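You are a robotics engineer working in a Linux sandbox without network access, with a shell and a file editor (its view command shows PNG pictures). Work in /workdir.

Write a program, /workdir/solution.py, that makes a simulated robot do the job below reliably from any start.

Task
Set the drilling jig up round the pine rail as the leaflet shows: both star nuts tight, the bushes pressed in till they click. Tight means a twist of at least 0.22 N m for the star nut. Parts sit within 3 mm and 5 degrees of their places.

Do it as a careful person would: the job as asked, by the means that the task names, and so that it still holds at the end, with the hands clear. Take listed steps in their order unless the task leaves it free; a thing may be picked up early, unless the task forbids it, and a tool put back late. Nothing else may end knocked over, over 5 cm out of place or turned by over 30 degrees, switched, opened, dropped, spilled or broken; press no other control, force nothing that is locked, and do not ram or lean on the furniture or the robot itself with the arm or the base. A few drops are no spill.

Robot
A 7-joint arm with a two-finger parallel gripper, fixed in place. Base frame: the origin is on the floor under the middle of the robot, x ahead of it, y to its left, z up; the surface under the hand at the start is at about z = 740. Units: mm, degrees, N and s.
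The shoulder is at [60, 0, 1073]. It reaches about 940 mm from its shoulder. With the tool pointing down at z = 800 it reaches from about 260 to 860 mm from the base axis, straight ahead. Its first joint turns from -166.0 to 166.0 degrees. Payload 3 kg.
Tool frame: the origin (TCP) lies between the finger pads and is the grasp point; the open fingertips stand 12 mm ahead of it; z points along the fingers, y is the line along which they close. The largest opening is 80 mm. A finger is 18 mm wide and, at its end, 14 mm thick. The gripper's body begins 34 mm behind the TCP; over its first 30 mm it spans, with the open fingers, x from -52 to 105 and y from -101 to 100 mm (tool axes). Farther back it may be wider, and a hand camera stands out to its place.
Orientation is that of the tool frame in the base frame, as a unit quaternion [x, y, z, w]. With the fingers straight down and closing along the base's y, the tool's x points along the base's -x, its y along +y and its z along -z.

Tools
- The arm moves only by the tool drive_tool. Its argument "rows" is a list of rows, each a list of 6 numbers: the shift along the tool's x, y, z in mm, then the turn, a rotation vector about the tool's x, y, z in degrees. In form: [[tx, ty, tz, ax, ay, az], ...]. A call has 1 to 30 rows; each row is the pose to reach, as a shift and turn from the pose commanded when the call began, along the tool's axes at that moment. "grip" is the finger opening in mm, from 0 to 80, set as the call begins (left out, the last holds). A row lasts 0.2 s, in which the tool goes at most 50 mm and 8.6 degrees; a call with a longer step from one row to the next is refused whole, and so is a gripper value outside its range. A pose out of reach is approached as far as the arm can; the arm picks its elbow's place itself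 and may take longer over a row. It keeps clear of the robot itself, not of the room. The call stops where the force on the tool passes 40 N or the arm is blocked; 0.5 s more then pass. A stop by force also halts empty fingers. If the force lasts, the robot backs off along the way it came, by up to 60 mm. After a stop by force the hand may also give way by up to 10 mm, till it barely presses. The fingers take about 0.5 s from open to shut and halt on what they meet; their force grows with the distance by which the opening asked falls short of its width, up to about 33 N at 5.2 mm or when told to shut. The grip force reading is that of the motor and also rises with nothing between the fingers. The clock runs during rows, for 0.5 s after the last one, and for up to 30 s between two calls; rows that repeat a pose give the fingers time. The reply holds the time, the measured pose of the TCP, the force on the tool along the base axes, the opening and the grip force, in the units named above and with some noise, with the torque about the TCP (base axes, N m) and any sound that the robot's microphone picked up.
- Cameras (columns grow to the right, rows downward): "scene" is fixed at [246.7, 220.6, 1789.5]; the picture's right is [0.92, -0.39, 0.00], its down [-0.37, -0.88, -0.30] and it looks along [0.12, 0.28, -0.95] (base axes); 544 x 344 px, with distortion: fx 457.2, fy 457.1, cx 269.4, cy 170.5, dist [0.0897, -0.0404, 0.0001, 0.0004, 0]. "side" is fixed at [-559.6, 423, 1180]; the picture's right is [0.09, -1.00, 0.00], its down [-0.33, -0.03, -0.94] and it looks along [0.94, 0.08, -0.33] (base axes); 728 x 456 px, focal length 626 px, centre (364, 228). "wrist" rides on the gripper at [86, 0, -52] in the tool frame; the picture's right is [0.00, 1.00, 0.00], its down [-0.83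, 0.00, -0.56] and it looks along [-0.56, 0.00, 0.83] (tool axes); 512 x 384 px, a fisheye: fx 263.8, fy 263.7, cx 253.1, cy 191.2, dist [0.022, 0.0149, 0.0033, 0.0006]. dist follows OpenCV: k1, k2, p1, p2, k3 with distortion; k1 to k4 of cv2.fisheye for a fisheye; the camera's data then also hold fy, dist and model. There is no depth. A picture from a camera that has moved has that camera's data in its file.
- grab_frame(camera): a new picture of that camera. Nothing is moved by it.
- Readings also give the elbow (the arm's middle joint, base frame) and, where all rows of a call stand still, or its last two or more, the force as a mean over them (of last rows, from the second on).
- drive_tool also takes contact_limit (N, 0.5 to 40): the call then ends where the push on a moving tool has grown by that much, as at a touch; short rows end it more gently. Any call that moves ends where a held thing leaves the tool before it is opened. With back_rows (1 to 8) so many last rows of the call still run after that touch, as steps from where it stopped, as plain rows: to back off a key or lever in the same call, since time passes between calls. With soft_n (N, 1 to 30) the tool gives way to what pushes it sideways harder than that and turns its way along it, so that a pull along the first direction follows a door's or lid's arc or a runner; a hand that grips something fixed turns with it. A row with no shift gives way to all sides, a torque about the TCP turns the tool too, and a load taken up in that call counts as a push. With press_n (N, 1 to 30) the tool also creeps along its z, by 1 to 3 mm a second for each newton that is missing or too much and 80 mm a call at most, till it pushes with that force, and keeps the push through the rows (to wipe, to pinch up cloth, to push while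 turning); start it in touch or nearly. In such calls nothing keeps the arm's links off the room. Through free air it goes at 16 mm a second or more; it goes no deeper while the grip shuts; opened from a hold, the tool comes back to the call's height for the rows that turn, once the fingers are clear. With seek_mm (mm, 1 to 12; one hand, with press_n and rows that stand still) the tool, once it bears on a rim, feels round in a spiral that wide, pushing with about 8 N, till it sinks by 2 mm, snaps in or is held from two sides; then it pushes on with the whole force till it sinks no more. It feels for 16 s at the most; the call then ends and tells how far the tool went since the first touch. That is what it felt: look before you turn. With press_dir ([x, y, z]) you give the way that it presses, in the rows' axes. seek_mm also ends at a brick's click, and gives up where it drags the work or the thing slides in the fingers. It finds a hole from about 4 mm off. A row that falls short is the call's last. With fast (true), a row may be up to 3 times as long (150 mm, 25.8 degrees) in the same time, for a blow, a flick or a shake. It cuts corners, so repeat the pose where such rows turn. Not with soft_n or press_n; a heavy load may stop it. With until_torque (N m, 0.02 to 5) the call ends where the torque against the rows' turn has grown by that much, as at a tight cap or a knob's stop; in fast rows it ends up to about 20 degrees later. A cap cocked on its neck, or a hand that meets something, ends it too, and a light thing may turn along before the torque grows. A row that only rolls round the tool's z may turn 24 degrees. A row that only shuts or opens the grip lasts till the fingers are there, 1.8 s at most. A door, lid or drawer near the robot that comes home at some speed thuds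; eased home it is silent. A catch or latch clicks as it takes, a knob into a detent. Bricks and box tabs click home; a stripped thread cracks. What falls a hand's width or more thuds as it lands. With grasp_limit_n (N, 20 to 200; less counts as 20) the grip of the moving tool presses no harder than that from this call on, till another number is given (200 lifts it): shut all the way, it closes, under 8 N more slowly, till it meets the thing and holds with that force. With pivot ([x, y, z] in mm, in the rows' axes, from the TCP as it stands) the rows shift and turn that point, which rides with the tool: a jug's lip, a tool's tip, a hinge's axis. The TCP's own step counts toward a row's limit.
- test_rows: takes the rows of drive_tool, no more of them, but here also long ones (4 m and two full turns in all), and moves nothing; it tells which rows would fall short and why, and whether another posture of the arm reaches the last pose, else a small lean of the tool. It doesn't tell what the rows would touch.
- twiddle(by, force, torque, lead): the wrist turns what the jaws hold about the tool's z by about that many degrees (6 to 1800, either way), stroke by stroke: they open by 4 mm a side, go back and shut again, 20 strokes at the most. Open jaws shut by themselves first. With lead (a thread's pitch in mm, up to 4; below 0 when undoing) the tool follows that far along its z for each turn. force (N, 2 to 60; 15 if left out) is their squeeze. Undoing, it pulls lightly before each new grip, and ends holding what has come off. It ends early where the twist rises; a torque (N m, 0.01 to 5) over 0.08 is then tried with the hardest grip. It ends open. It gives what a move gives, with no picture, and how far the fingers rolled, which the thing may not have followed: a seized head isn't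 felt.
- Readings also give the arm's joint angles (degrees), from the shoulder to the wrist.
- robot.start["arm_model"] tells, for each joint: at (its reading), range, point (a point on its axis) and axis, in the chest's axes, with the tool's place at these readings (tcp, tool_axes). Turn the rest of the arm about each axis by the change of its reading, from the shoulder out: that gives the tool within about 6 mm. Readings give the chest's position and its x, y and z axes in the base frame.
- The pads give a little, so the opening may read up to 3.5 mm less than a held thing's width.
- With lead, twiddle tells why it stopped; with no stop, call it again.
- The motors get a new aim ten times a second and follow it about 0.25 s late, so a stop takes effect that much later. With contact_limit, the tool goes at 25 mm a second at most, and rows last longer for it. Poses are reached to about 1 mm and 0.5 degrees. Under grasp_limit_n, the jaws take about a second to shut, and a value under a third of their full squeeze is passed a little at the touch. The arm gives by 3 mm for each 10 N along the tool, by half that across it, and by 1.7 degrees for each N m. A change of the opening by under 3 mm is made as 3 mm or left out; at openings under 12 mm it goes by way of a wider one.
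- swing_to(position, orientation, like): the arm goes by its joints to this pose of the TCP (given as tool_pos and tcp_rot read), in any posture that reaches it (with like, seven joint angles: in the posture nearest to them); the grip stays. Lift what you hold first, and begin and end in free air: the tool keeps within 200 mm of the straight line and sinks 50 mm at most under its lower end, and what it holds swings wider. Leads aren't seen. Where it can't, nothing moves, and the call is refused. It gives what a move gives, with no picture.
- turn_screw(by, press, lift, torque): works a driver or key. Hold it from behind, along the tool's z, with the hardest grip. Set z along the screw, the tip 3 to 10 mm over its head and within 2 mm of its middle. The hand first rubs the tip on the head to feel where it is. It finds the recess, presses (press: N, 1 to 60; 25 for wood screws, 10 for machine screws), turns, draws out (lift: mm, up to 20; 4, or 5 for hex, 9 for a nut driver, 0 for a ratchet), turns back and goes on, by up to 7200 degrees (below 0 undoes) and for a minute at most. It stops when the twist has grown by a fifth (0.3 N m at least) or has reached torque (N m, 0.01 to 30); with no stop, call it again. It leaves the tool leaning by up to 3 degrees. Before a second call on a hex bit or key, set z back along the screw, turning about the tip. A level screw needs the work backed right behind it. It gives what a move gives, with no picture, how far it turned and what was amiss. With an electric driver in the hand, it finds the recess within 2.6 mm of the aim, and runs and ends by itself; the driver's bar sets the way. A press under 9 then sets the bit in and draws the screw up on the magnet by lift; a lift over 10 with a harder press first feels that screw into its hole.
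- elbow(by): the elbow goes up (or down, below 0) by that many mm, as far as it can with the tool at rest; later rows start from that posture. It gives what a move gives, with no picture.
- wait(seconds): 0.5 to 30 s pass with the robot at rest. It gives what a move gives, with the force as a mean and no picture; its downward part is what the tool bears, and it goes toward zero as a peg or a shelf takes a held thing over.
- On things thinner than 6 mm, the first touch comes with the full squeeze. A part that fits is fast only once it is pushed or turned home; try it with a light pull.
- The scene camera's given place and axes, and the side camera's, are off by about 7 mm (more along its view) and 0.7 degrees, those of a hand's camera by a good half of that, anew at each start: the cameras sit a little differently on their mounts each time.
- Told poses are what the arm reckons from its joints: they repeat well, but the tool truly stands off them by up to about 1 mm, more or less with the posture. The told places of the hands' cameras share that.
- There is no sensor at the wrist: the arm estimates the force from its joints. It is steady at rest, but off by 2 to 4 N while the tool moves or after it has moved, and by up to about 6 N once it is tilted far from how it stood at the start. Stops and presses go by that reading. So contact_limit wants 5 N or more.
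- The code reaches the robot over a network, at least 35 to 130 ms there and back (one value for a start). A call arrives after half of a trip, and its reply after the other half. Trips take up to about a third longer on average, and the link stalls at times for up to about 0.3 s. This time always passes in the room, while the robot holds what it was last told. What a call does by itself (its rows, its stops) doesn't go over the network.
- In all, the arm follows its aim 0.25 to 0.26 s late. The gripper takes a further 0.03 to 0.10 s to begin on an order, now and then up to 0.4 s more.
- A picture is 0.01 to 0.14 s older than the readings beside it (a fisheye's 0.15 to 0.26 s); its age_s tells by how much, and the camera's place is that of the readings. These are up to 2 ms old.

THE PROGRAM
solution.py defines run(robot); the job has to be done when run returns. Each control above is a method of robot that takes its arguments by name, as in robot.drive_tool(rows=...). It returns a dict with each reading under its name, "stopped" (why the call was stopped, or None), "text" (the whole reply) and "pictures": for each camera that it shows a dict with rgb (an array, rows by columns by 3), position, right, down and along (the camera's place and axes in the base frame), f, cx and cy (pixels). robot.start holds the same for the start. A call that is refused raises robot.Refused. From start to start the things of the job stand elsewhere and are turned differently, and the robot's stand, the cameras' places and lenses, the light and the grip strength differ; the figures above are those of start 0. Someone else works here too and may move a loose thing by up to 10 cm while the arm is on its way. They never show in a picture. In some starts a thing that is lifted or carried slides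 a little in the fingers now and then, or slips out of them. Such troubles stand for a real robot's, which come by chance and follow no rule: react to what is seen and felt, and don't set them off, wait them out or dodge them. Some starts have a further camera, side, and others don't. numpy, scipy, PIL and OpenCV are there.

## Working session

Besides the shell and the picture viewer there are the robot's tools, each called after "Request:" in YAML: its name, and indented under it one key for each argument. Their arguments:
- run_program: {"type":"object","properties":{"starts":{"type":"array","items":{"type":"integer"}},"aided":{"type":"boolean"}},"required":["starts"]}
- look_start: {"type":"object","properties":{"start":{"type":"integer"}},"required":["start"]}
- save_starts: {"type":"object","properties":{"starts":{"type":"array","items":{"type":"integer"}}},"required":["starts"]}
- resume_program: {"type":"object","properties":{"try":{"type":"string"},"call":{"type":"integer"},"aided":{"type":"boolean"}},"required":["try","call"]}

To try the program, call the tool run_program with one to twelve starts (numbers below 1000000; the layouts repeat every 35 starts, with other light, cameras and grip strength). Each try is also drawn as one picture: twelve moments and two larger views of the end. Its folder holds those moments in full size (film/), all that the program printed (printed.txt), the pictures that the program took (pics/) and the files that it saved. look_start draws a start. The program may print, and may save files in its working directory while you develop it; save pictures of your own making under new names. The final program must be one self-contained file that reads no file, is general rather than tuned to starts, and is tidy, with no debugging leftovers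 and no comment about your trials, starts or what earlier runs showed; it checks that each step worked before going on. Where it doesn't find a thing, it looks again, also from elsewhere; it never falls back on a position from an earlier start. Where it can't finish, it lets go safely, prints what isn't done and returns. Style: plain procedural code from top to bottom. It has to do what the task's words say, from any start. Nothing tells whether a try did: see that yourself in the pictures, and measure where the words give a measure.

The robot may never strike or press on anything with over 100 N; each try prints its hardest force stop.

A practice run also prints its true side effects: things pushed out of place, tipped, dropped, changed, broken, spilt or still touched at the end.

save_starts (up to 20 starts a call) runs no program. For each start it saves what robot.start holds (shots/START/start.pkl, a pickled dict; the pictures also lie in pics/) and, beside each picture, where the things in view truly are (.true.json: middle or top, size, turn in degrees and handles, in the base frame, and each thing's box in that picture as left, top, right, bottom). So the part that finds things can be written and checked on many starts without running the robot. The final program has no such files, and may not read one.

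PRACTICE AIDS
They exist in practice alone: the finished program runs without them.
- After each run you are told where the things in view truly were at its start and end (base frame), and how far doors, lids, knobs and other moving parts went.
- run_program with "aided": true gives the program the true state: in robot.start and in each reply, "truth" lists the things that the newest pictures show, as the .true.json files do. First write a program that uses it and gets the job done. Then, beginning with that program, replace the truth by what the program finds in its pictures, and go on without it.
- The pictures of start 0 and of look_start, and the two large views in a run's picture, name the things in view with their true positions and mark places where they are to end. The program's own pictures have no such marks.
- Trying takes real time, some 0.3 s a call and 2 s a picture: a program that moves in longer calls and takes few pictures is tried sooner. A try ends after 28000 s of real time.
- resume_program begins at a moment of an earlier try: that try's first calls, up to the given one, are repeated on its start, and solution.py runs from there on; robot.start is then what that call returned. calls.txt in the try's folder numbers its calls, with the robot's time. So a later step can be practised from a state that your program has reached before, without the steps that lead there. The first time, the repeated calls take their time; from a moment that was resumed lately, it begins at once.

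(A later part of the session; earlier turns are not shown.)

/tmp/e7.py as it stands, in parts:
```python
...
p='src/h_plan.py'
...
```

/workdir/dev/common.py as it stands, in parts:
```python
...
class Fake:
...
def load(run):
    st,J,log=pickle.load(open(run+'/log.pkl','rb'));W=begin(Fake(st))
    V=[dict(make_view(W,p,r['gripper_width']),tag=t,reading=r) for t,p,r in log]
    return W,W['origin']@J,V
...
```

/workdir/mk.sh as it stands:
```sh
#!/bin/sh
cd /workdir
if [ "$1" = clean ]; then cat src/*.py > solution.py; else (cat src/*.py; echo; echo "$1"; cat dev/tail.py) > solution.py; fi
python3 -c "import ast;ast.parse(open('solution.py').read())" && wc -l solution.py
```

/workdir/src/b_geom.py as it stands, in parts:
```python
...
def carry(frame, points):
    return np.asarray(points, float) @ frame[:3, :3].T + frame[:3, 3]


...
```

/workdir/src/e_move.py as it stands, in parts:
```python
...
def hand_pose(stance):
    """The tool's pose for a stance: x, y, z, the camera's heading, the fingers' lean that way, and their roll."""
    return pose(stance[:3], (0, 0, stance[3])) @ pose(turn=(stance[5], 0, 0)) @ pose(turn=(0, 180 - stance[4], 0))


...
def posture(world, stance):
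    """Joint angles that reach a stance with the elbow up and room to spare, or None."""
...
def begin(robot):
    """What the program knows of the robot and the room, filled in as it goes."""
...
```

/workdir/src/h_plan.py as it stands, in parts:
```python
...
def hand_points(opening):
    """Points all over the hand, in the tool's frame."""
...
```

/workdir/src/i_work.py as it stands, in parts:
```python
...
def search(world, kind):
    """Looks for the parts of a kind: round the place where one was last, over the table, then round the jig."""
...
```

Request:
run_program:
  starts: [180,183,186,189,192,195,198,201,204,207,209,212]

```text
start 180: the program ran to its end; ended at 898 s after 352 calls; force stops 0; side effects: none; picture: runs/051_start180/film.png
truly, at the start (base frame, mm): rest pad middle [508.0, 542.0, 746.0], turned 163.0 degrees; rest pad middle [322.0, 360.0, 746.0], turned 80.0 degrees; round locating stop middle [681.0, 119.0, 753.0], turned -174.0 degrees; round locating stop middle [909.0, 179.0, 753.0], turned 94.0 degrees; round locating stop middle [312.0, 245.0, 753.0], turned -151.0 degrees; pine rail blank middle [364.0, 629.0, 750.0], turned -158.0 degrees; spacer sleeve middle [244.0, 391.0, 756.0], turned 95.0 degrees; spacer sleeve middle [434.0, 443.0, 756.0], turned -113.0 degrees; drill plate middle [672.0, 396.0, 759.0], turned -45.0 degrees; drill bush middle [832.0, 191.0, 751.0], turned -126.0 degrees; drill bush middle [799.0, 39.0, 751.0], turned 98.0 degrees; star nut middle [478.0, 184.0, 754.0], turned -138.0 degrees; star nut middle [659.0, 33.0, 754.0], turned 178.0 degrees; thumb nut middle [185.0, 673.0, 747.0], turned -45.0 degrees; lock ring middle [254.0, 732.0, 748.0], turned -45.0 degrees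; filter bowl middle [192.0, 793.0, 791.0], turned -45.0 degrees
truly, at the end (base frame, mm): rest pad middle [541.0, 353.0, 762.0], turned 135.0 degrees; rest pad middle [628.0, 265.0, 762.0], turned -45.0 degrees; round locating stop middle [568.0, 380.0, 769.0], turned -171.0 degrees; round locating stop middle [558.0, 282.0, 769.0], turned 109.0 degrees; round locating stop middle [656.0, 292.0, 769.0], turned 177.0 degrees; pine rail blank middle [586.0, 309.0, 778.0], turned -45.0 degrees; spacer sleeve middle [665.0, 229.0, 772.0], turned 35.0 degrees; spacer sleeve middle [505.0, 389.0, 772.0], turned -144.0 degrees; drill plate middle [584.0, 309.0, 793.0], turned -45.0 degrees; drill bush middle [634.0, 260.0, 801.0], turned 40.0 degrees; drill bush middle [535.0, 359.0, 801.0], turned -172.0 degrees; star nut middle [505.0, 389.0, 812.0], turned 122.0 degrees; star nut middle [665.0, 229.0, 812.0], turned 117.0 degrees; jig leaflet middle [832.0, 478.0, 873.0], turned -56.0 degrees
The jig is set up.

start 183: the program ran to its end; ended at 1072 s after 397 calls; force stops 0; side effects: none; picture: runs/051_start183/film.png
truly, at the start (base frame, mm): rest pad middle [795.0, 260.0, 746.0], turned 9.0 degrees; rest pad middle [616.0, 358.0, 746.0], turned -87.0 degrees; round locating stop middle [365.0, -92.0, 753.0], turned 105.0 degrees; round locating stop middle [451.0, -343.0, 753.0], turned 175.0 degrees; round locating stop middle [445.0, -80.0, 753.0], turned 72.0 degrees; pine rail blank middle [581.0, 204.0, 750.0], turned -118.0 degrees; spacer sleeve middle [426.0, 60.0, 756.0], turned -142.0 degrees; spacer sleeve middle [403.0, 230.0, 756.0], turned 17.0 degrees; drill plate middle [705.0, -45.0, 759.0], turned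 -90.0 degrees; drill bush middle [757.0, 2.0, 751.0], turned -10.0 degrees; drill bush middle [778.0, -186.0, 751.0], turned 11.0 degrees; star nut middle [508.0, -294.0, 754.0], turned 23.0 degrees; star nut middle [841.0, -288.0, 754.0], turned 155.0 degrees
truly, at the end (base frame, mm): rest pad middle [582.0, 16.0, 762.0], turned -90.0 degrees; rest pad middle [582.0, -107.0, 762.0], turned -90.0 degrees; round locating stop middle [620.0, -107.0, 769.0], turned 104.0 degrees; round locating stop middle [544.0, -45.0, 769.0], turned 172.0 degrees; round locating stop middle [621.0, 17.0, 769.0], turned 75.0 degrees; pine rail blank middle [582.0, -45.0, 778.0], turned -90.0 degrees; spacer sleeve middle [582.0, -159.0, 772.0], turned 116.0 degrees; spacer sleeve middle [582.0, 68.0, 772.0], turned -43.0 degrees; drill plate middle [582.0, -45.0, 793.0], turned -90.0 degrees; drill bush middle [582.0, -115.0, 801.0], turned -100.0 degrees; drill bush middle [582.0, 25.0, 801.0], turned 100.0 degrees; star nut middle [582.0, 68.0, 812.0], turned -99.0 degrees; star nut middle [582.0, -158.0, 812.0], turned 80.0 degrees; jig leaflet middle [919.0, -27.0, 873.0], turned -87.0 degrees
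The sleeve has slipped out of the fingers.
The sleeve has slipped out of the fingers.
The sleeve has slipped out of the fingers.
The jig is set up.

start 186: the program ran to its end; ended at 839 s after 307 calls; force stops 0; side effects: none; picture: runs/051_start186/film.png
truly, at the start (base frame, mm): rest pad middle [772.0, 264.0, 746.0], turned -29.0 degrees; rest pad middle [604.0, 343.0, 746.0], turned 79.0 degrees; round locating stop middle [425.0, -229.0, 753.0], turned -8.0 degrees; round locating stop middle [528.0, -259.0, 753.0], turned 47.0 degrees; round locating stop middle [763.0, 176.0, 753.0], turned -22.0 degrees; pine rail blank middle [409.0, 190.0, 750.0], turned 70.0 degrees; spacer sleeve middle [664.0, 311.0, 756.0], turned -138.0 degrees; spacer sleeve middle [590.0, 233.0, 756.0], turned -97.0 degrees; drill plate middle [705.0, 5.0, 759.0], turned -90.0 degrees; drill bush middle [477.0, -28.0, 751.0], turned 58.0 degrees; drill bush middle [759.0, -129.0, 751.0], turned 69.0 degrees; star nut middle [510.0, -181.0, 754.0], turned -29.0 degrees; star nut middle [675.0, -204.0, 754.0], turned -123.0 degrees
truly, at the end (base frame, mm): rest pad middle [582.0, 67.0, 762.0], turned -90.0 degrees; rest pad middle [582.0, -57.0, 762.0], turned 90.0 degrees; round locating stop middle [544.0, 5.0, 769.0], turned -9.0 degrees; round locating stop middle [620.0, 67.0, 769.0], turned 50.0 degrees; round locating stop middle [621.0, -57.0, 769.0], turned -64.0 degrees; pine rail blank middle [583.0, 5.0, 778.0], turned 90.0 degrees; spacer sleeve middle [582.0, -108.0, 772.0], turned -139.0 degrees; spacer sleeve middle [582.0, 118.0, 772.0], turned -157.0 degrees; drill plate middle [582.0, 5.0, 793.0], turned -90.0 degrees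; drill bush middle [582.0, 75.0, 801.0], turned 147.0 degrees; drill bush middle [582.0, -65.0, 801.0], turned -111.0 degrees; star nut middle [582.0, 118.0, 812.0], turned -163.0 degrees; star nut middle [582.0, -108.0, 812.0], turned -161.0 degrees; jig leaflet middle [947.0, -5.0, 873.0], turned -90.0 degrees
The jig is set up.

start 189: the program ran to its end; ended at 869 s after 329 calls; force stops 0; side effects: none; picture: runs/051_start189/film.png
truly, at the start (base frame, mm): rest pad middle [625.0, 366.0, 746.0], turned -40.0 degrees; rest pad middle [667.0, -23.0, 746.0], turned 175.0 degrees; round locating stop middle [540.0, -337.0, 753.0], turned 48.0 degrees; round locating stop middle [479.0, -337.0, 753.0], turned -120.0 degrees; round locating stop middle [791.0, 202.0, 753.0], turned -91.0 degrees; pine rail blank middle [437.0, 307.0, 750.0], turned 157.0 degrees; spacer sleeve middle [467.0, 14.0, 756.0], turned 20.0 degrees; spacer sleeve middle [740.0, 269.0, 756.0], turned 109.0 degrees; drill plate middle [705.0, -45.0, 759.0], turned -90.0 degrees; drill bush middle [463.0, -231.0, 751.0], turned 106.0 degrees; drill bush middle [669.0, -337.0, 751.0], turned 153.0 degrees; star nut middle [538.0, -238.0, 754.0], turned 18.0 degrees; star nut middle [698.0, -216.0, 754.0], turned -7.0 degrees
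truly, at the end (base frame, mm): rest pad middle [582.0, 17.0, 762.0], turned -90.0 degrees; rest pad middle [582.0, -107.0, 762.0], turned 90.0 degrees; round locating stop middle [620.0, 17.0, 769.0], turned 50.0 degrees; round locating stop middle [544.0, -45.0, 769.0], turned -123.0 degrees; round locating stop middle [620.0, -107.0, 769.0], turned -88.0 degrees; pine rail blank middle [583.0, -46.0, 778.0], turned -90.0 degrees; spacer sleeve middle [582.0, 68.0, 772.0], turned 20.0 degrees; spacer sleeve middle [582.0, -158.0, 772.0], turned 109.0 degrees; drill plate middle [582.0, -45.0, 793.0], turned -90.0 degrees; drill bush middle [582.0, 25.0, 801.0], turned -166.0 degrees; drill bush middle [582.0, -115.0, 801.0], turned 62.0 degrees; star nut middle [582.0, -158.0, 812.0], turned 22.0 degrees; star nut middle [582.0, 68.0, 812.0], turned -100.0 degrees; jig leaflet middle [903.0, -93.0, 873.0], turned -92.0 degrees
The jig is set up.

start 192: the program ran to its end; ended at 949 s after 384 calls; force stops 0; side effects: none; picture: runs/051_start192/film.png
truly, at the start (base frame, mm): rest pad middle [297.0, 396.0, 746.0], turned 156.0 degrees; rest pad middle [376.0, 383.0, 746.0], turned 140.0 degrees; round locating stop middle [790.0, 326.0, 753.0], turned -140.0 degrees; round locating stop middle [554.0, 176.0, 753.0], turned 11.0 degrees; round locating stop middle [415.0, 723.0, 753.0], turned 0.0 degrees; pine rail blank middle [190.0, 624.0, 750.0], turned -55.0 degrees; spacer sleeve middle [250.0, 698.0, 756.0], turned 146.0 degrees; spacer sleeve middle [329.0, 597.0, 756.0], turned 154.0 degrees; drill plate middle [601.0, 537.0, 759.0], turned -45.0 degrees; drill bush middle [712.0, 176.0, 751.0], turned 163.0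 degrees; drill bush middle [843.0, 405.0, 751.0], turned 57.0 degrees; star nut middle [712.0, 371.0, 754.0], turned 72.0 degrees; star nut middle [459.0, 320.0, 754.0], turned -176.0 degrees
truly, at the end (base frame, mm): rest pad middle [558.0, 406.0, 762.0], turned 135.0 degrees; rest pad middle [470.0, 494.0, 762.0], turned 135.0 degrees; round locating stop middle [487.0, 423.0, 769.0], turned -144.0 degrees; round locating stop middle [497.0, 522.0, 769.0], turned 11.0 degrees; round locating stop middle [585.0, 434.0, 769.0], turned 0.0 degrees; pine rail blank middle [515.0, 451.0, 778.0], turned -45.0 degrees; spacer sleeve middle [594.0, 371.0, 772.0], turned 146.0 degrees; spacer sleeve middle [434.0, 530.0, 772.0], turned 154.0 degrees; drill plate middle [514.0, 451.0, 793.0], turned 135.0 degrees; drill bush middle [464.0, 500.0, 801.0], turned -106.0 degrees; drill bush middle [563.0, 401.0, 801.0], turned -28.0 degrees; star nut middle [594.0, 371.0, 812.0], turned 0.0 degrees; star nut middle [434.0, 530.0, 812.0], turned 63.0 degrees; jig leaflet middle [637.0, 746.0, 873.0], turned -54.0 degrees
The plate has slipped out of the fingers.
The jig is set up.

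start 195: the program ran to its end; ended at 878 s after 328 calls; force stops 1, the hardest at 40 N; side effects: none; picture: runs/051_start195/film.png
truly, at the start (base frame, mm): rest pad middle [742.0, 505.0, 746.0], turned -8.0 degrees; rest pad middle [745.0, 401.0, 746.0], turned 103.0 degrees; round locating stop middle [670.0, -48.0, 753.0], turned -33.0 degrees; round locating stop middle [387.0, -86.0, 753.0], turned 179.0 degrees; round locating stop middle [691.0, 349.0, 753.0], turned -13.0 degrees; pine rail blank middle [597.0, 456.0, 750.0], turned 27.0 degrees; spacer sleeve middle [431.0, 410.0, 756.0], turned 19.0 degrees; spacer sleeve middle [446.0, 182.0, 756.0], turned -152.0 degrees; drill plate middle [705.0, 155.0, 759.0], turned -90.0 degrees; drill bush middle [649.0, -197.0, 751.0], turned 98.0 degrees; drill bush middle [555.0, -231.0, 751.0], turned 93.0 degrees; star nut middle [465.0, 81.0, 754.0], turned 77.0 degrees; star nut middle [850.0, -73.0, 754.0], turned -38.0 degrees
truly, at the end (base frame, mm): rest pad middle [582.0, 93.0, 762.0], turned -90.0 degrees; rest pad middle [582.0, 217.0, 762.0], turned 90.0 degrees; round locating stop middle [621.0, 217.0, 769.0], turned -34.0 degrees; round locating stop middle [544.0, 155.0, 769.0], turned 179.0 degrees; round locating stop middle [621.0, 93.0, 769.0], turned -11.0 degrees; pine rail blank middle [582.0, 155.0, 778.0], turned 90.0 degrees; spacer sleeve middle [582.0, 41.0, 772.0], turned -56.0 degrees; spacer sleeve middle [582.0, 268.0, 772.0], turned -152.0 degrees; drill plate middle [582.0, 155.0, 793.0], turned -90.0 degrees; drill bush middle [582.0, 225.0, 801.0], turned 143.0 degrees; drill bush middle [582.0, 85.0, 801.0], turned -73.0 degrees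; star nut middle [582.0, 268.0, 812.0], turned -38.0 degrees; star nut middle [582.0, 42.0, 812.0], turned -160.0 degrees; jig leaflet middle [917.0, 189.0, 873.0], turned -95.0 degrees
The jig is set up.

start 198: the program ran to its end; ended at 951 s after 387 calls; force stops 0; side effects: none; picture: runs/051_start198/film.png
truly, at the start (base frame, mm): rest pad middle [516.0, 180.0, 746.0], turned 145.0 degrees; rest pad middle [787.0, 236.0, 746.0], turned -38.0 degrees; round locating stop middle [449.0, -339.0, 753.0], turned -28.0 degrees; round locating stop middle [586.0, -350.0, 753.0], turned -149.0 degrees; round locating stop middle [661.0, 241.0, 753.0], turned 44.0 degrees; pine rail blank middle [438.0, 252.0, 750.0], turned 92.0 degrees; spacer sleeve middle [473.0, -62.0, 756.0], turned 110.0 degrees; spacer sleeve middle [567.0, 362.0, 756.0], turned 98.0 degrees; drill plate middle [705.0, 5.0, 759.0], turned -90.0 degrees; drill bush middle [738.0, -161.0, 751.0], turned -158.0 degrees; drill bush middle [546.0, -300.0, 751.0], turned -90.0 degrees; star nut middle [761.0, -269.0, 754.0], turned -147.0 degrees; star nut middle [677.0, -213.0, 754.0], turned 157.0 degrees
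truly, at the end (base frame, mm): rest pad middle [582.0, -57.0, 762.0], turned 89.0 degrees; rest pad middle [582.0, 67.0, 762.0], turned -90.0 degrees; round locating stop middle [621.0, 67.0, 769.0], turned -30.0 degrees; round locating stop middle [544.0, 5.0, 769.0], turned -104.0 degrees; round locating stop middle [621.0, -57.0, 769.0], turned 56.0 degrees; pine rail blank middle [583.0, 5.0, 778.0], turned 90.0 degrees; spacer sleeve middle [582.0, 118.0, 772.0], turned 109.0 degrees; spacer sleeve middle [582.0, -108.0, 772.0], turned 29.0 degrees; drill plate middle [582.0, 5.0, 793.0], turned -90.0 degrees; drill bush middle [582.0, -65.0, 801.0], turned 37.0 degrees; drill bush middle [582.0, 75.0, 801.0], turned 0.0 degrees; star nut middle [582.0, -108.0, 812.0], turned 143.0 degrees; star nut middle [582.0, 118.0, 812.0], turned 81.0 degrees; jig leaflet middle [941.0, -92.0, 873.0], turned -92.0 degrees
The jig is set up.

start 201: the program ran to its end; ended at 816 s after 308 calls; force stops 1, the hardest at 40 N; side effects: none; picture: runs/051_start201/film.png
truly, at the start (base frame, mm): rest pad middle [633.0, -449.0, 746.0], turned 36.0 degrees; rest pad middle [563.0, -376.0, 746.0], turned 57.0 degrees; round locating stop middle [71.0, -530.0, 753.0], turned -145.0 degrees; round locating stop middle [95.0, -712.0, 753.0], turned 74.0 degrees; round locating stop middle [444.0, -236.0, 753.0], turned 14.0 degrees; pine rail blank middle [648.0, -249.0, 750.0], turned -163.0 degrees; spacer sleeve middle [389.0, -114.0, 756.0], turned -179.0 degrees; spacer sleeve middle [282.0, -381.0, 756.0], turned 11.0 degrees; drill plate middle [467.0, -530.0, 759.0], turned -135.0 degrees; drill bush middle [264.0, -716.0, 751.0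], turned -3.0 degrees; drill bush middle [114.0, -602.0, 751.0], turned 68.0 degrees; star nut middle [127.0, -490.0, 754.0], turned -162.0 degrees; star nut middle [205.0, -755.0, 754.0], turned -127.0 degrees
truly, at the end (base frame, mm): rest pad middle [336.0, -487.0, 762.0], turned 45.0 degrees; rest pad middle [424.0, -400.0, 762.0], turned 45.0 degrees; round locating stop middle [451.0, -427.0, 769.0], turned -146.0 degrees; round locating stop middle [353.0, -416.0, 769.0], turned 151.0 degrees; round locating stop middle [363.0, -514.0, 769.0], turned 12.0 degrees; pine rail blank middle [380.0, -444.0, 778.0], turned -135.0 degrees; spacer sleeve middle [300.0, -523.0, 772.0], turned -179.0 degrees; spacer sleeve middle [459.0, -364.0, 772.0], turned 11.0 degrees; drill plate middle [380.0, -443.0, 793.0], turned -135.0 degrees; drill bush middle [429.0, -394.0, 801.0], turned 86.0 degrees; drill bush middle [330.0, -493.0, 801.0], turned -8.0 degrees; star nut middle [460.0, -363.0, 812.0], turned 155.0 degrees; star nut middle [300.0, -523.0, 812.0], turned -144.0 degrees; jig leaflet middle [514.0, -760.0, 873.0], turned -124.0 degrees
The jig is set up.

start 204: the program ran to its end; ended at 158 s after 68 calls; force stops 0; side effects: none; picture: runs/051_start204/film.png
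truly, at the start (base frame, mm): rest pad middle [349.0, 692.0, 746.0], turned 79.0 degrees; rest pad middle [399.0, 745.0, 746.0], turned -141.0 degrees; round locating stop middle [731.0, 184.0, 753.0], turned 116.0 degrees; round locating stop middle [857.0, 351.0, 753.0], turned 178.0 degrees; round locating stop middle [324.0, 795.0, 753.0], turned 10.0 degrees; pine rail blank middle [220.0, 496.0, 750.0], turned 92.0 degrees; spacer sleeve middle [360.0, 404.0, 756.0], turned 128.0 degrees; spacer sleeve middle [438.0, 694.0, 756.0], turned -35.0 degrees; drill plate middle [601.0, 537.0, 759.0], turned -45.0 degrees; drill bush middle [430.0, 401.0, 751.0], turned 12.0 degrees; drill bush middle [465.0, 344.0, 751.0], turned 167.0 degrees; star nut middle [422.0, 283.0, 754.0], turned -145.0 degrees; star nut middle [761.0, 365.0, 754.0], turned 28.0 degrees
truly, at the end (base frame, mm): rest pad middle [470.0, 494.0, 762.0], turned -45.0 degrees; rest pad middle [452.0, 830.0, 746.0], turned -151.0 degrees; round locating stop middle [731.0, 184.0, 753.0], turned 116.0 degrees; round locating stop middle [857.0, 351.0, 753.0], turned 178.0 degrees; round locating stop middle [324.0, 795.0, 753.0], turned 10.0 degrees; pine rail blank middle [220.0, 496.0, 750.0], turned 92.0 degrees; spacer sleeve middle [360.0, 404.0, 756.0], turned 128.0 degrees; spacer sleeve middle [438.0, 694.0, 756.0], turned -35.0 degrees; drill plate middle [601.0, 537.0, 759.0], turned -45.0 degrees; drill bush middle [430.0, 401.0, 751.0], turned 12.0 degrees; drill bush middle [465.0, 344.0, 751.0], turned 167.0 degrees; star nut middle [422.0, 283.0, 754.0], turned -145.0 degrees; star nut middle [761.0, 365.0, 754.0], turned 28.0 degrees; lock ring middle [183.0, 873.0, 748.0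], turned -45.0 degrees; jig leaflet middle [741.0, 681.0, 873.0], turned -44.0 degrees; thumb nut middle [115.0, 815.0, 747.0], turned -45.0 degrees
Not done: pad, stop, stop, stop, sleeve, sleeve, rail, plate, nut, nut, bush, bush.

start 207: the program ran to its end; ended at 989 s after 392 calls; force stops 0; side effects: none; picture: runs/051_start207/film.png
truly, at the start (base frame, mm): rest pad middle [701.0, 53.0, 746.0], turned -163.0 degrees; rest pad middle [482.0, 289.0, 746.0], turned -67.0 degrees; round locating stop middle [752.0, -336.0, 753.0], turned -65.0 degrees; round locating stop middle [567.0, -552.0, 753.0], turned 162.0 degrees; round locating stop middle [617.0, 130.0, 753.0], turned 56.0 degrees; pine rail blank middle [462.0, 148.0, 750.0], turned -28.0 degrees; spacer sleeve middle [698.0, 159.0, 756.0], turned -102.0 degrees; spacer sleeve middle [428.0, -16.0, 756.0], turned -130.0 degrees; drill plate middle [705.0, -145.0, 759.0], turned -90.0 degrees; drill bush middle [756.0, -243.0, 751.0], turned -139.0 degrees; drill bush middle [542.0, -428.0, 751.0], turned -121.0 degrees; star nut middle [457.0, -173.0, 754.0], turned 39.0 degrees; star nut middle [706.0, -402.0, 754.0], turned -33.0 degrees
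truly, at the end (base frame, mm): rest pad middle [582.0, -83.0, 762.0], turned 89.0 degrees; rest pad middle [582.0, -207.0, 762.0], turned -90.0 degrees; round locating stop middle [620.0, -83.0, 769.0], turned -64.0 degrees; round locating stop middle [544.0, -145.0, 769.0], turned 176.0 degrees; round locating stop middle [620.0, -207.0, 769.0], turned 56.0 degrees; pine rail blank middle [583.0, -146.0, 778.0], turned 90.0 degrees; spacer sleeve middle [582.0, -258.0, 772.0], turned -147.0 degrees; spacer sleeve middle [582.0, -32.0, 772.0], turned -160.0 degrees; drill plate middle [582.0, -145.0, 793.0], turned -90.0 degrees; drill bush middle [582.0, -215.0, 801.0], turned 145.0 degrees; drill bush middle [582.0, -75.0, 801.0], turned -31.0 degrees; star nut middle [582.0, -32.0, 812.0], turned 21.0 degrees; star nut middle [582.0, -258.0, 812.0], turned -98.0 degrees; jig leaflet middle [908.0, -279.0, 873.0], turned -84.0 degrees
The jig is set up.

start 209: the program ran to its end; ended at 1192 s after 504 calls; force stops 2, the hardest at 42 N; side effects: none; picture: runs/051_start209/film.png
truly, at the start (base frame, mm): rest pad middle [762.0, -98.0, 746.0], turned -27.0 degrees; rest pad middle [771.0, 50.0, 746.0], turned 52.0 degrees; round locating stop middle [460.0, -479.0, 753.0], turned 154.0 degrees; round locating stop middle [710.0, -513.0, 753.0], turned 178.0 degrees; round locating stop middle [681.0, 93.0, 753.0], turned 58.0 degrees; pine rail blank middle [471.0, 49.0, 750.0], turned -127.0 degrees; spacer sleeve middle [691.0, 257.0, 756.0], turned 95.0 degrees; spacer sleeve middle [661.0, 156.0, 756.0], turned 137.0 degrees; drill plate middle [705.0, -145.0, 759.0], turned -90.0 degrees; drill bush middle [461.0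, -228.0, 751.0], turned 53.0 degrees; drill bush middle [544.0, -543.0, 751.0], turned -8.0 degrees; star nut middle [712.0, -424.0, 754.0], turned 57.0 degrees; star nut middle [337.0, -408.0, 754.0], turned -35.0 degrees
truly, at the end (base frame, mm): rest pad middle [582.0, -207.0, 762.0], turned -90.0 degrees; rest pad middle [582.0, -83.0, 762.0], turned 90.0 degrees; round locating stop middle [620.0, -83.0, 769.0], turned 153.0 degrees; round locating stop middle [544.0, -145.0, 769.0], turned -166.0 degrees; round locating stop middle [620.0, -207.0, 769.0], turned 75.0 degrees; pine rail blank middle [583.0, -146.0, 778.0], turned -90.0 degrees; spacer sleeve middle [582.0, -259.0, 772.0], turned 95.0 degrees; spacer sleeve middle [582.0, -32.0, 772.0], turned 129.0 degrees; drill plate middle [582.0, -145.0, 793.0], turned -90.0 degrees; drill bush middle [582.0, -75.0, 801.0], turned 49.0 degrees; drill bush middle [582.0, -215.0, 801.0], turned 57.0 degrees; star nut middle [582.0, -32.0, 812.0], turned 20.0 degrees; star nut middle [582.0, -258.0, 812.0], turned -40.0 degrees; jig leaflet middle [933.0, -226.0, 873.0], turned -87.0 degrees
The bush has slipped out of the fingers.
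The bush has slipped out of the fingers.
The bush has slipped out of the fingers.
The bush did not click.
The jig is set up.

start 212: the program ran to its end; ended at 1033 s after 391 calls; force stops 0; side effects: none; picture: runs/051_start212/film.png
truly, at the start (base frame, mm): rest pad middle [742.0, -28.0, 746.0], turned -178.0 degrees; rest pad middle [363.0, 198.0, 746.0], turned 33.0 degrees; round locating stop middle [757.0, -366.0, 753.0], turned 15.0 degrees; round locating stop middle [359.0, -278.0, 753.0], turned 62.0 degrees; round locating stop middle [676.0, 181.0, 753.0], turned 17.0 degrees; pine rail blank middle [432.0, 338.0, 750.0], turned -169.0 degrees; spacer sleeve middle [756.0, 31.0, 756.0], turned 91.0 degrees; spacer sleeve middle [581.0, 414.0, 756.0], turned -87.0 degrees; drill plate middle [705.0, 5.0, 759.0], turned -90.0 degrees; drill bush middle [675.0, -186.0, 751.0], turned 126.0 degrees; drill bush middle [812.0, -98.0, 751.0], turned -19.0 degrees; star nut middle [683.0, -281.0, 754.0], turned -86.0 degrees; star nut middle [392.0, -48.0, 754.0], turned 133.0 degrees
truly, at the end (base frame, mm): rest pad middle [582.0, -57.0, 762.0], turned 90.0 degrees; rest pad middle [582.0, 67.0, 762.0], turned -89.0 degrees; round locating stop middle [544.0, 5.0, 769.0], turned 75.0 degrees; round locating stop middle [621.0, -57.0, 769.0], turned 60.0 degrees; round locating stop middle [621.0, 67.0, 769.0], turned 12.0 degrees; pine rail blank middle [582.0, 5.0, 778.0], turned -90.0 degrees; spacer sleeve middle [582.0, 118.0, 772.0], turned 55.0 degrees; spacer sleeve middle [582.0, -108.0, 772.0], turned -162.0 degrees; drill plate middle [582.0, 5.0, 793.0], turned -90.0 degrees; drill bush middle [582.0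, -65.0, 801.0], turned 101.0 degrees; drill bush middle [582.0, 75.0, 801.0], turned 72.0 degrees; star nut middle [582.0, -108.0, 812.0], turned -103.0 degrees; star nut middle [582.0, 118.0, 812.0], turned 82.0 degrees; jig leaflet middle [943.0, 12.0, 873.0], turned -90.0 degrees
The bush has slipped out of the fingers.
The jig is set up.
```

View /workdir/runs/051_start204/film.png

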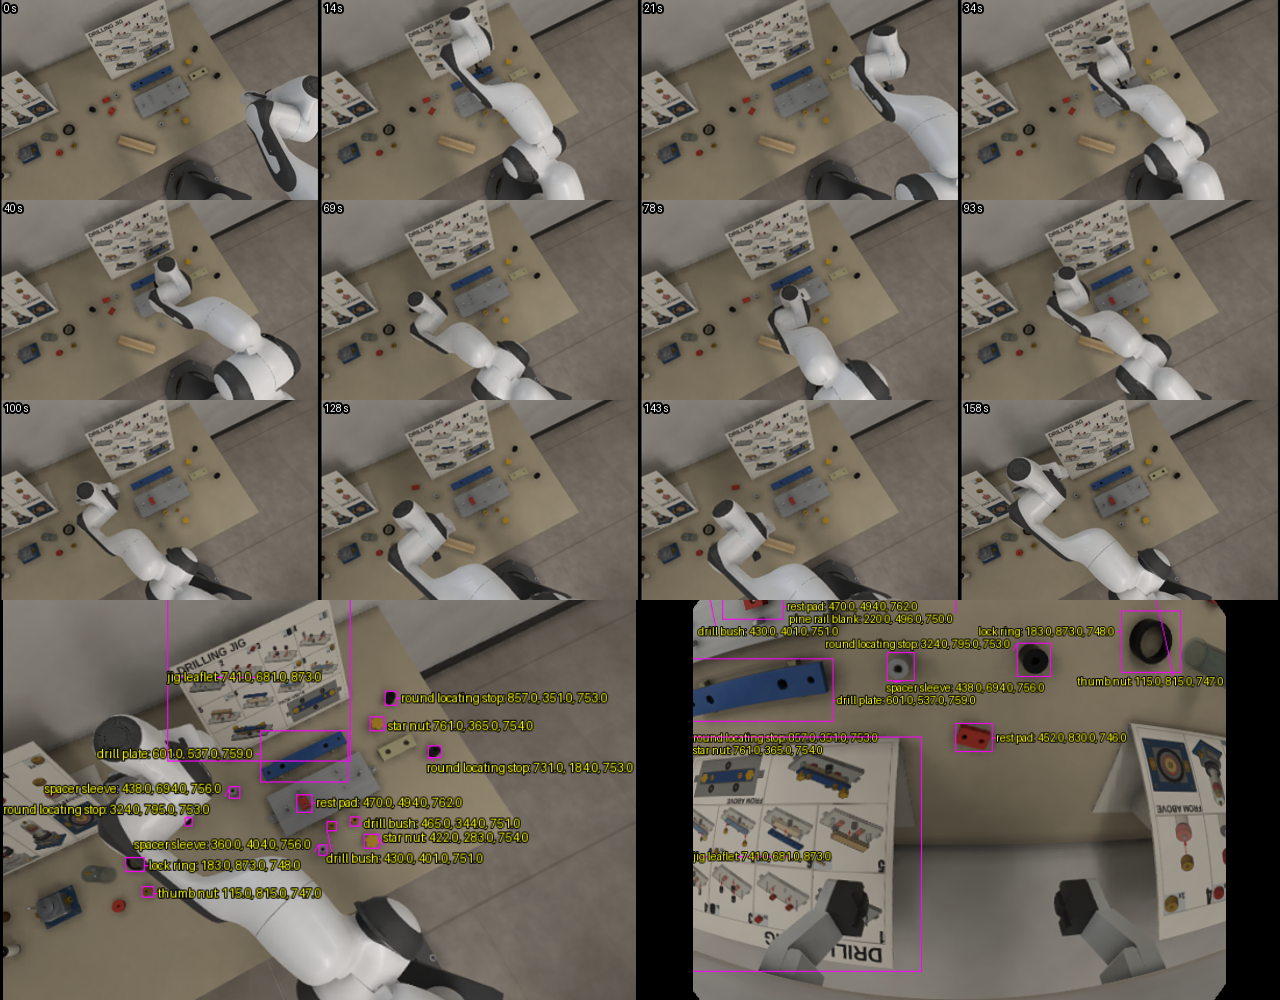

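```bash
cd /workdir && head -5 runs/051_start209/calls.txt | cut -c1-250; grep -n -i -E "snap|click|force on|left the" runs/051_start209/calls.txt | cut -c1-260; ls runs/051_start209; cat > dev/q71.py <<'E'
import glob,re,pickle,numpy as np
n=0;M=[]
for d in sorted(sum([glob.glob(f'runs/{r}_*') for r in ('029','038','039','042','043','048','049','050')],[])):
    try: L=open(d+'/trace.txt').read().splitlines()
    except FileNotFoundError: continue
    n+=1
    st=next(l for l in L if 'take_stock' in l)
    P=[(k,np.array(eval(p))[:2]) for k,p in re.findall(r'(\w+)(\[[-\d., ]+\]) up',st)]
    slipped=set();put=False;out=[];last=None
    for j,l in enumerate(L):
        m=re.search(r'\[(\d+) (\d+)s\] pick_up: (\w+)(\[.*?\]) up\S+ \S+ s(\S+) (FAILED|-> \[(.*?)\])',l)
        if m:
            last=m.group(3)
            k=m.group(3);at=np.array(eval(m.group(4)))[:2]
            if m.group(6)!='FAILED' and k not in slipped and m.group(5)!='0.70':
                to=np.array(eval(m.group(7)))[:2]
                dd=min([np.linalg.norm(to-p) for kk,p in P if kk==k] or [999])
                if dd>(45 if k=='rail' else 20): out.append((k,int(m.group(2)),int(dd)))
        if 'left the tool' in l or 'LOST' in l:
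            slipped.add(last);m2=re.search(r'pick_up: (\w+)',L[min(j+1,len(L)-1)]);slipped.add(m2 and m2.group(1))
    if out: print(d[5:],out)
print(n)
E
python3 dev/q71.py
```

```text
1 1.8 s drive_tool
2 1.9 s grab_frame
3 3.4 s drive_tool
4 6.0 s drive_tool
5 6.1 s grab_frame
calls.txt
film
film.png
pics
printed.txt
solution.py
029_start36 [('bush', 982, 63)]
029_start37 [('nut', 427, 86)]
029_start60 [('pad', 78, 95)]
029_start65 [('nut', 597, 334), ('nut', 654, 406)]
038_start105 [('pad', 135, 65)]
039_start119 [('nut', 319, 161)]
039_start120 [('sleeve', 309, 53)]
039_start122 [('plate', 317, 59)]
042_start124 [('stop', 122, 57)]
042_start127 [('nut', 309, 72)]
042_start132 [('stop', 298, 77)]
043_start137 [('pad', 99, 96)]
043_start138 [('pad', 101, 71)]
043_start139 [('nut', 559, 79)]
043_start45 [('pad', 124, 82)]
048_start145 [('sleeve', 247, 51)]
048_start146 [('stop', 115, 83)]
048_start147 [('bush', 790, 79)]
048_start150 [('pad', 125, 75)]
048_start155 [('stop', 265, 50)]
049_start156 [('sleeve', 311, 69)]
049_start157 [('plate', 320, 60)]
049_start158 [('stop', 134, 50)]
049_start161 [('sleeve', 223, 61)]
049_start166 [('sleeve', 268, 73)]
96
```

```bash
cd /workdir && cat > dev/q72.py <<'E'
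exec(open('/workdir/dev/common.py').read())
st,log=pickle.load(open('runs/050_start169/replay.pkl','rb'))
W=begin(Fake(st));print(W['shoulder'],W['arm']['range'])
hand=hand_points(0)
for S in (33,28):
  STRETCHED=float(S)
  for head,leans in ((0,(0,20,35,45,55,62)),(180,(0,-20,-38,-45,-55,-62,-70)),(90,(0,))):
    out=[]
    for lean in leans:
        s=np.r_[0,0,0,head,lean,0.];p=carry(hand_pose(s),hand);tip=p[p[:,2]<p[:,2].min()+.5].mean(0)
        best=0
        for r in range(740,930,2):
            s[:3]=np.r_[W['shoulder'][0]+r,0,12]-tip
            if posture(W,s) is not None: best=r
        body=p[np.linalg.norm(p,axis=1)>40][:,2].min()-tip[2]
        out.append((lean,best,round(body)))
    print(S,head,out)
E
OMP_NUM_THREADS=1 python3 dev/q72.py; cat runs/051_start209/printed.txt; awk 'NR>=290' runs/051_start209/calls.txt | awk '{printf "%s:%s:%s ", $1,$2,substr($4,1,1)}' | cut -c1-3000
```

```text
[6.000e+01 1.120e-01 3.329e+02] [[-164.  164.]
 [ -99.   99.]
 [-164.  164.]
 [   6.  174.]
 [-164.  164.]
 [ -33.  179.]
 [-209.  119.]]
33 0 [(0, 798, 34), (20, 852, 27), (35, 776, 0), (45, 794, 0), (55, 794, 0), (62, 800, 0)]
33 180 [(0, 798, 34), (-20, 852, 29), (-38, 888, 10), (-45, 894, 2), (-55, 832, 0), (-62, 832, 0), (-70, 826, 0)]
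33 90 [(0, 798, 34)]
28 0 [(0, 800, 34), (20, 854, 27), (35, 778, 0), (45, 796, 0), (55, 796, 0), (62, 802, 0)]
28 180 [(0, 800, 34), (-20, 854, 29), (-38, 888, 10), (-45, 894, 2), (-55, 834, 0), (-62, 832, 0), (-70, 826, 0)]
28 90 [(0, 800, 34)]
The bush has slipped out of the fingers.
The bush has slipped out of the fingers.
The bush has slipped out of the fingers.
The bush did not click.
The jig is set up.
290:830.8:d 291:833.6:d 292:835.2:d 293:835.3:g 294:837.0:d 295:838.7:d 296:841.3:w 297:843.3:d 298:847.0:d 299:847.1:g 300:850.6:d 301:850.7:g 302:856.5:d 303:856.6:g 304:861.8:d 305:861.9:g 306:864.0:d 307:864.1:g 308:865.8:d 309:868.4:d 310:870.0:d 311:870.1:g 312:871.8:d 313:875.6:d 314:875.7:g 315:877.2:d 316:878.6:d 317:891.3:d 318:893.9:w 319:895.9:d 320:897.1:d 321:897.2:g 322:899.3:d 323:899.4:g 324:902.3:d 325:902.4:g 326:904.5:d 327:904.6:g 328:906.7:d 329:906.8:g 330:909.7:d 331:909.8:g 332:913.1:d 333:913.2:g 334:916.7:d 335:916.8:g 336:922.6:d 337:922.7:g 338:926.4:d 339:926.5:g 340:929.2:d 341:930.3:e 342:930.4:g 343:933.4:d 344:933.5:g 345:936.6:d 346:936.7:g 347:939.4:d 348:939.5:g 349:942.7:d 350:942.8:g 351:947.5:d 352:947.6:g 353:950.5:d 354:950.6:g 355:957.4:d 356:957.5:g 357:959.2:d 358:962.0:d 359:963.6:d 360:963.7:g 361:965.4:d 362:972.7:d 363:977.9:d 364:979.3:e 365:982.3:d 366:983.9:d 367:985.9:d 368:992.9:d 369:993.7:d 370:994.7:e 371:994.8:g 372:996.5:d 373:999.1:d 374:1000.7:d 375:1000.8:g 376:1002.5:d 377:1009.3:d 378:1010.1:d 379:1010.2:g 380:1011.6:d 381:1013.2:d 382:1016.3:d 383:1017.7:d 384:1019.7:d 385:1021.0:d 386:1021.1:g 387:1022.5:d 388:1024.8:d 389:1025.8:d 390:1026.8:d 391:1027.8:d 392:1028.8:d 393:1029.8:d 394:1030.9:d 395:1031.9:d 396:1033.7:d 397:1034.9:d 398:1035.0:g 399:1040.1:d 400:1040.2:g 401:1041.8:d 402:1044.6:d 403:1046.2:d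 404:1046.3:g 405:1048.0:d 406:1053.9:d 407:1054.9:e 408:1057.7:d 409:1059.1:d 410:1061.1:d 411:1063.8:d 412:1063.8:g 413:1065.4:d 414:1068.2:d 415:1069.8:d 416:1069.9:g 417:1071.6:d 418:1076.6:d 419:1076.7:g 420:1078.1:d 421:1080.0:d 422:1081.5:d 423:1083.5:d 424:1084.7:d 425:1084.8:g 426:1086.9:d 427:1087.0:g 428:1089.0:d 429:1090.8:d 430:1091.8:d 431:1092.8:d 432:1093.9:d 433:1094.9:d 434:1095.9:d 435:1097.0:d 436:1098.0:d 437:1099.0:d 438:1100.0:d 439:1101.0:d 440:1102.0:d 441:1103.0:d 442:1104.0:d 443:1105.1:d 444:1106.7:d 445:1108.1:d 446:1109.8:d 447:1110.8:d 448:1111.9:d 449:1112.9:d 450:1113.9:d 451:1114.9:d 452:1115.9:d 453:1116.9:d 454:1117.9:d 455:1118.9:d 456:1119.9:d 457:1120.9:d 458:1121.9:d 459:1122.9:d 460:1124.0:d 461:1125.6:d 462:1126.8:d 463:1126.9:g 464:1128.4:d 465:1128.5:g 466:1130.3:d 467:1132.9:d 468:1134.5:d 469:1134.6:g 470:1136.3:d 471:1143.3:d 472:1144.3:d 473:1147.1:d 474:1148.5:d 475:1150.5:d 476:1153.1:d 477:1153.2:g 478:1154.8:d 479:1157.6:d 480:1159.2:d 481:1159.3:g 482:1160.9:d 483:1166.2:d 484:1166.3:g 485:1167.8:d 486:1169.4:d 487:1171.7:d 488:1172.9:d 489:1174.9:d 490:1176.2:d 491:1176.3:g 492:1177.7:d 493:1180.0:d 494:1181.0:d 495:1182.0:d 496:1183.0:d 497:1184.0:d 498:1185.0:d 499:1186.0:d 500:1187.0:d 501:1188.8:d 502:1190.1:d 503:1190.2:g 504:1191.8:d 
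```

```bash
cd /workdir && python3 - <<'E'
import cv2,numpy as np
ims=[]
for n in (386,398,400,404,412,416,419,425,427,463,465,469,477,484,491,503):
    im=cv2.imread(f'runs/051_start209/pics/{n:03d}_wrist.png')
    im=cv2.resize(im[70:290,120:400],(336,264),interpolation=cv2.INTER_CUBIC);im=np.clip(im*1.4,0,255).astype(np.uint8)
    cv2.putText(im,str(n),(4,18),0,.6,(0,255,255),2);ims.append(im)
cv2.imwrite('dev/t.png',np.vstack([np.hstack(ims[k:k+4]) for k in range(0,16,4)]))
E
```

```text
[ WARN:0@0.005] global loadsave.cpp:275 findDecoder imread_('runs/051_start209/pics/386_wrist.png'): can't open/read file: check file path/integrity
Traceback (most recent call last):
  File "<stdin>", line 5, in <module>
TypeError: 'NoneType' object is not subscriptable
```

View /workdir/dev/t.png

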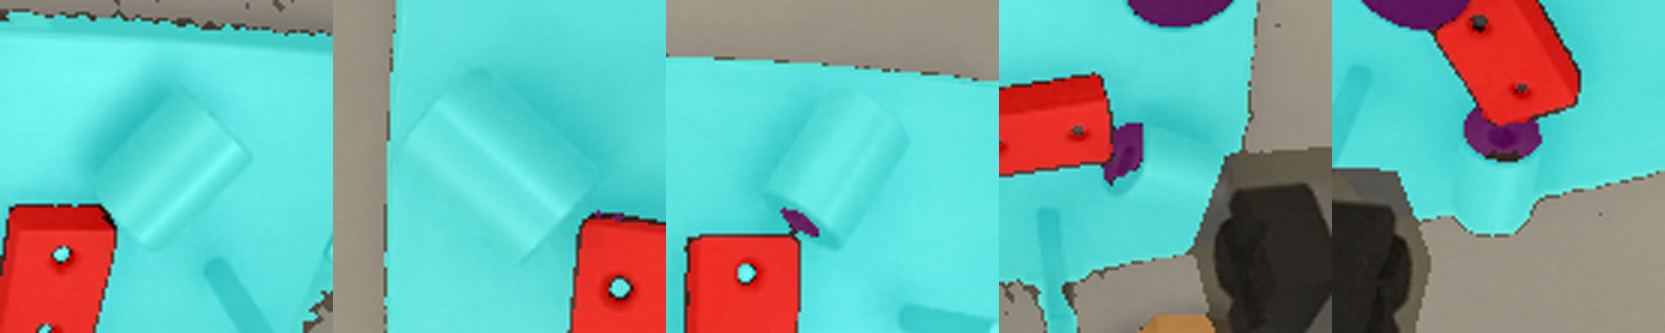

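```bash
cd /workdir && ls runs/051_start209/pics | grep png | tr '\n' ' '; ls runs/051_start209/film; ./mk.sh
```

```text
000_scene.png 000_side.png 000_wrist.png 002_wrist.png 006_wrist.png 008_wrist.png 011_wrist.png 013_wrist.png 016_wrist.png 018_wrist.png 020_wrist.png 023_wrist.png 026_wrist.png 028_wrist.png 031_wrist.png 035_wrist.png 040_wrist.png 045_wrist.png 052_wrist.png 055_wrist.png 060_wrist.png 064_wrist.png 071_wrist.png 074_wrist.png 079_wrist.png 083_wrist.png 091_wrist.png 093_wrist.png 098_wrist.png 103_wrist.png 110_wrist.png 113_wrist.png 118_wrist.png 126_wrist.png 128_wrist.png 133_wrist.png 136_wrist.png 143_wrist.png 146_wrist.png 150_wrist.png 154_wrist.png 162_wrist.png 166_wrist.png 169_wrist.png 176_wrist.png 178_wrist.png 182_wrist.png 187_wrist.png 194_wrist.png 196_wrist.png 200_wrist.png 204_wrist.png 212_wrist.png 214_wrist.png 218_wrist.png 221_wrist.png 228_wrist.png 230_wrist.png 234_wrist.png 239_wrist.png 270_wrist.png 273_wrist.png 277_wrist.png 280_wrist.png 313_wrist.png 315_wrist.png 319_wrist.png 326_wrist.png 328_wrist.png 330_wrist.png 332_wrist.png 336_wrist.png 342_wrist.png 344_wrist.png 347_wrist.png 349_wrist.png 351_wrist.png 355_wrist.png 358_wrist.png 365_wrist.png 367_wrist.png 370_wrist.png 372_wrist.png 374_wrist.png 376_wrist.png 378_wrist.png 380_wrist.png 382_wrist.png 384_wrist.png 387_wrist.png 389_wrist.png 391_wrist.png 393_wrist.png 395_wrist.png 397_wrist.png 400_wrist.png 402_wrist.png 406_wrist.png 417_wrist.png 422_wrist.png 426_wrist.png 433_wrist.png 445_wrist.png 447_wrist.png 451_wrist.png 460_wrist.png 464_wrist.png 467_wrist.png 473_wrist.png 475_wrist.png 512_wrist.png 514_wrist.png 518_wrist.png 526_wrist.png 530_wrist.png 533_wrist.png 541_wrist.png 553_wrist.png 00_0s.png
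01_22s.png
02_83s.png
03_111s.png
04_161s.png
05_204s.png
06_284s.png
07_352s.png
08_663s.png
09_857s.png
10_1110s.png
11_1192s.png
2032 solution.py
```

```bash
cd /workdir && python3 - <<'E'
import cv2,numpy as np
ims=[]
for n in (433,445,447,451,460,464,467,473,475,512,514,518,526,533,541,553):
    im=cv2.imread(f'runs/051_start209/pics/{n:03d}_wrist.png')
    im=cv2.resize(im[50:270,120:400],(336,264),interpolation=cv2.INTER_CUBIC);im=np.clip(im*1.4,0,255).astype(np.uint8)
    cv2.putText(im,str(n),(4,18),0,.6,(0,255,255),2);ims.append(im)
cv2.imwrite('dev/t.png',np.vstack([np.hstack(ims[k:k+4]) for k in range(0,16,4)]))
E
```

```text
(no output)
```

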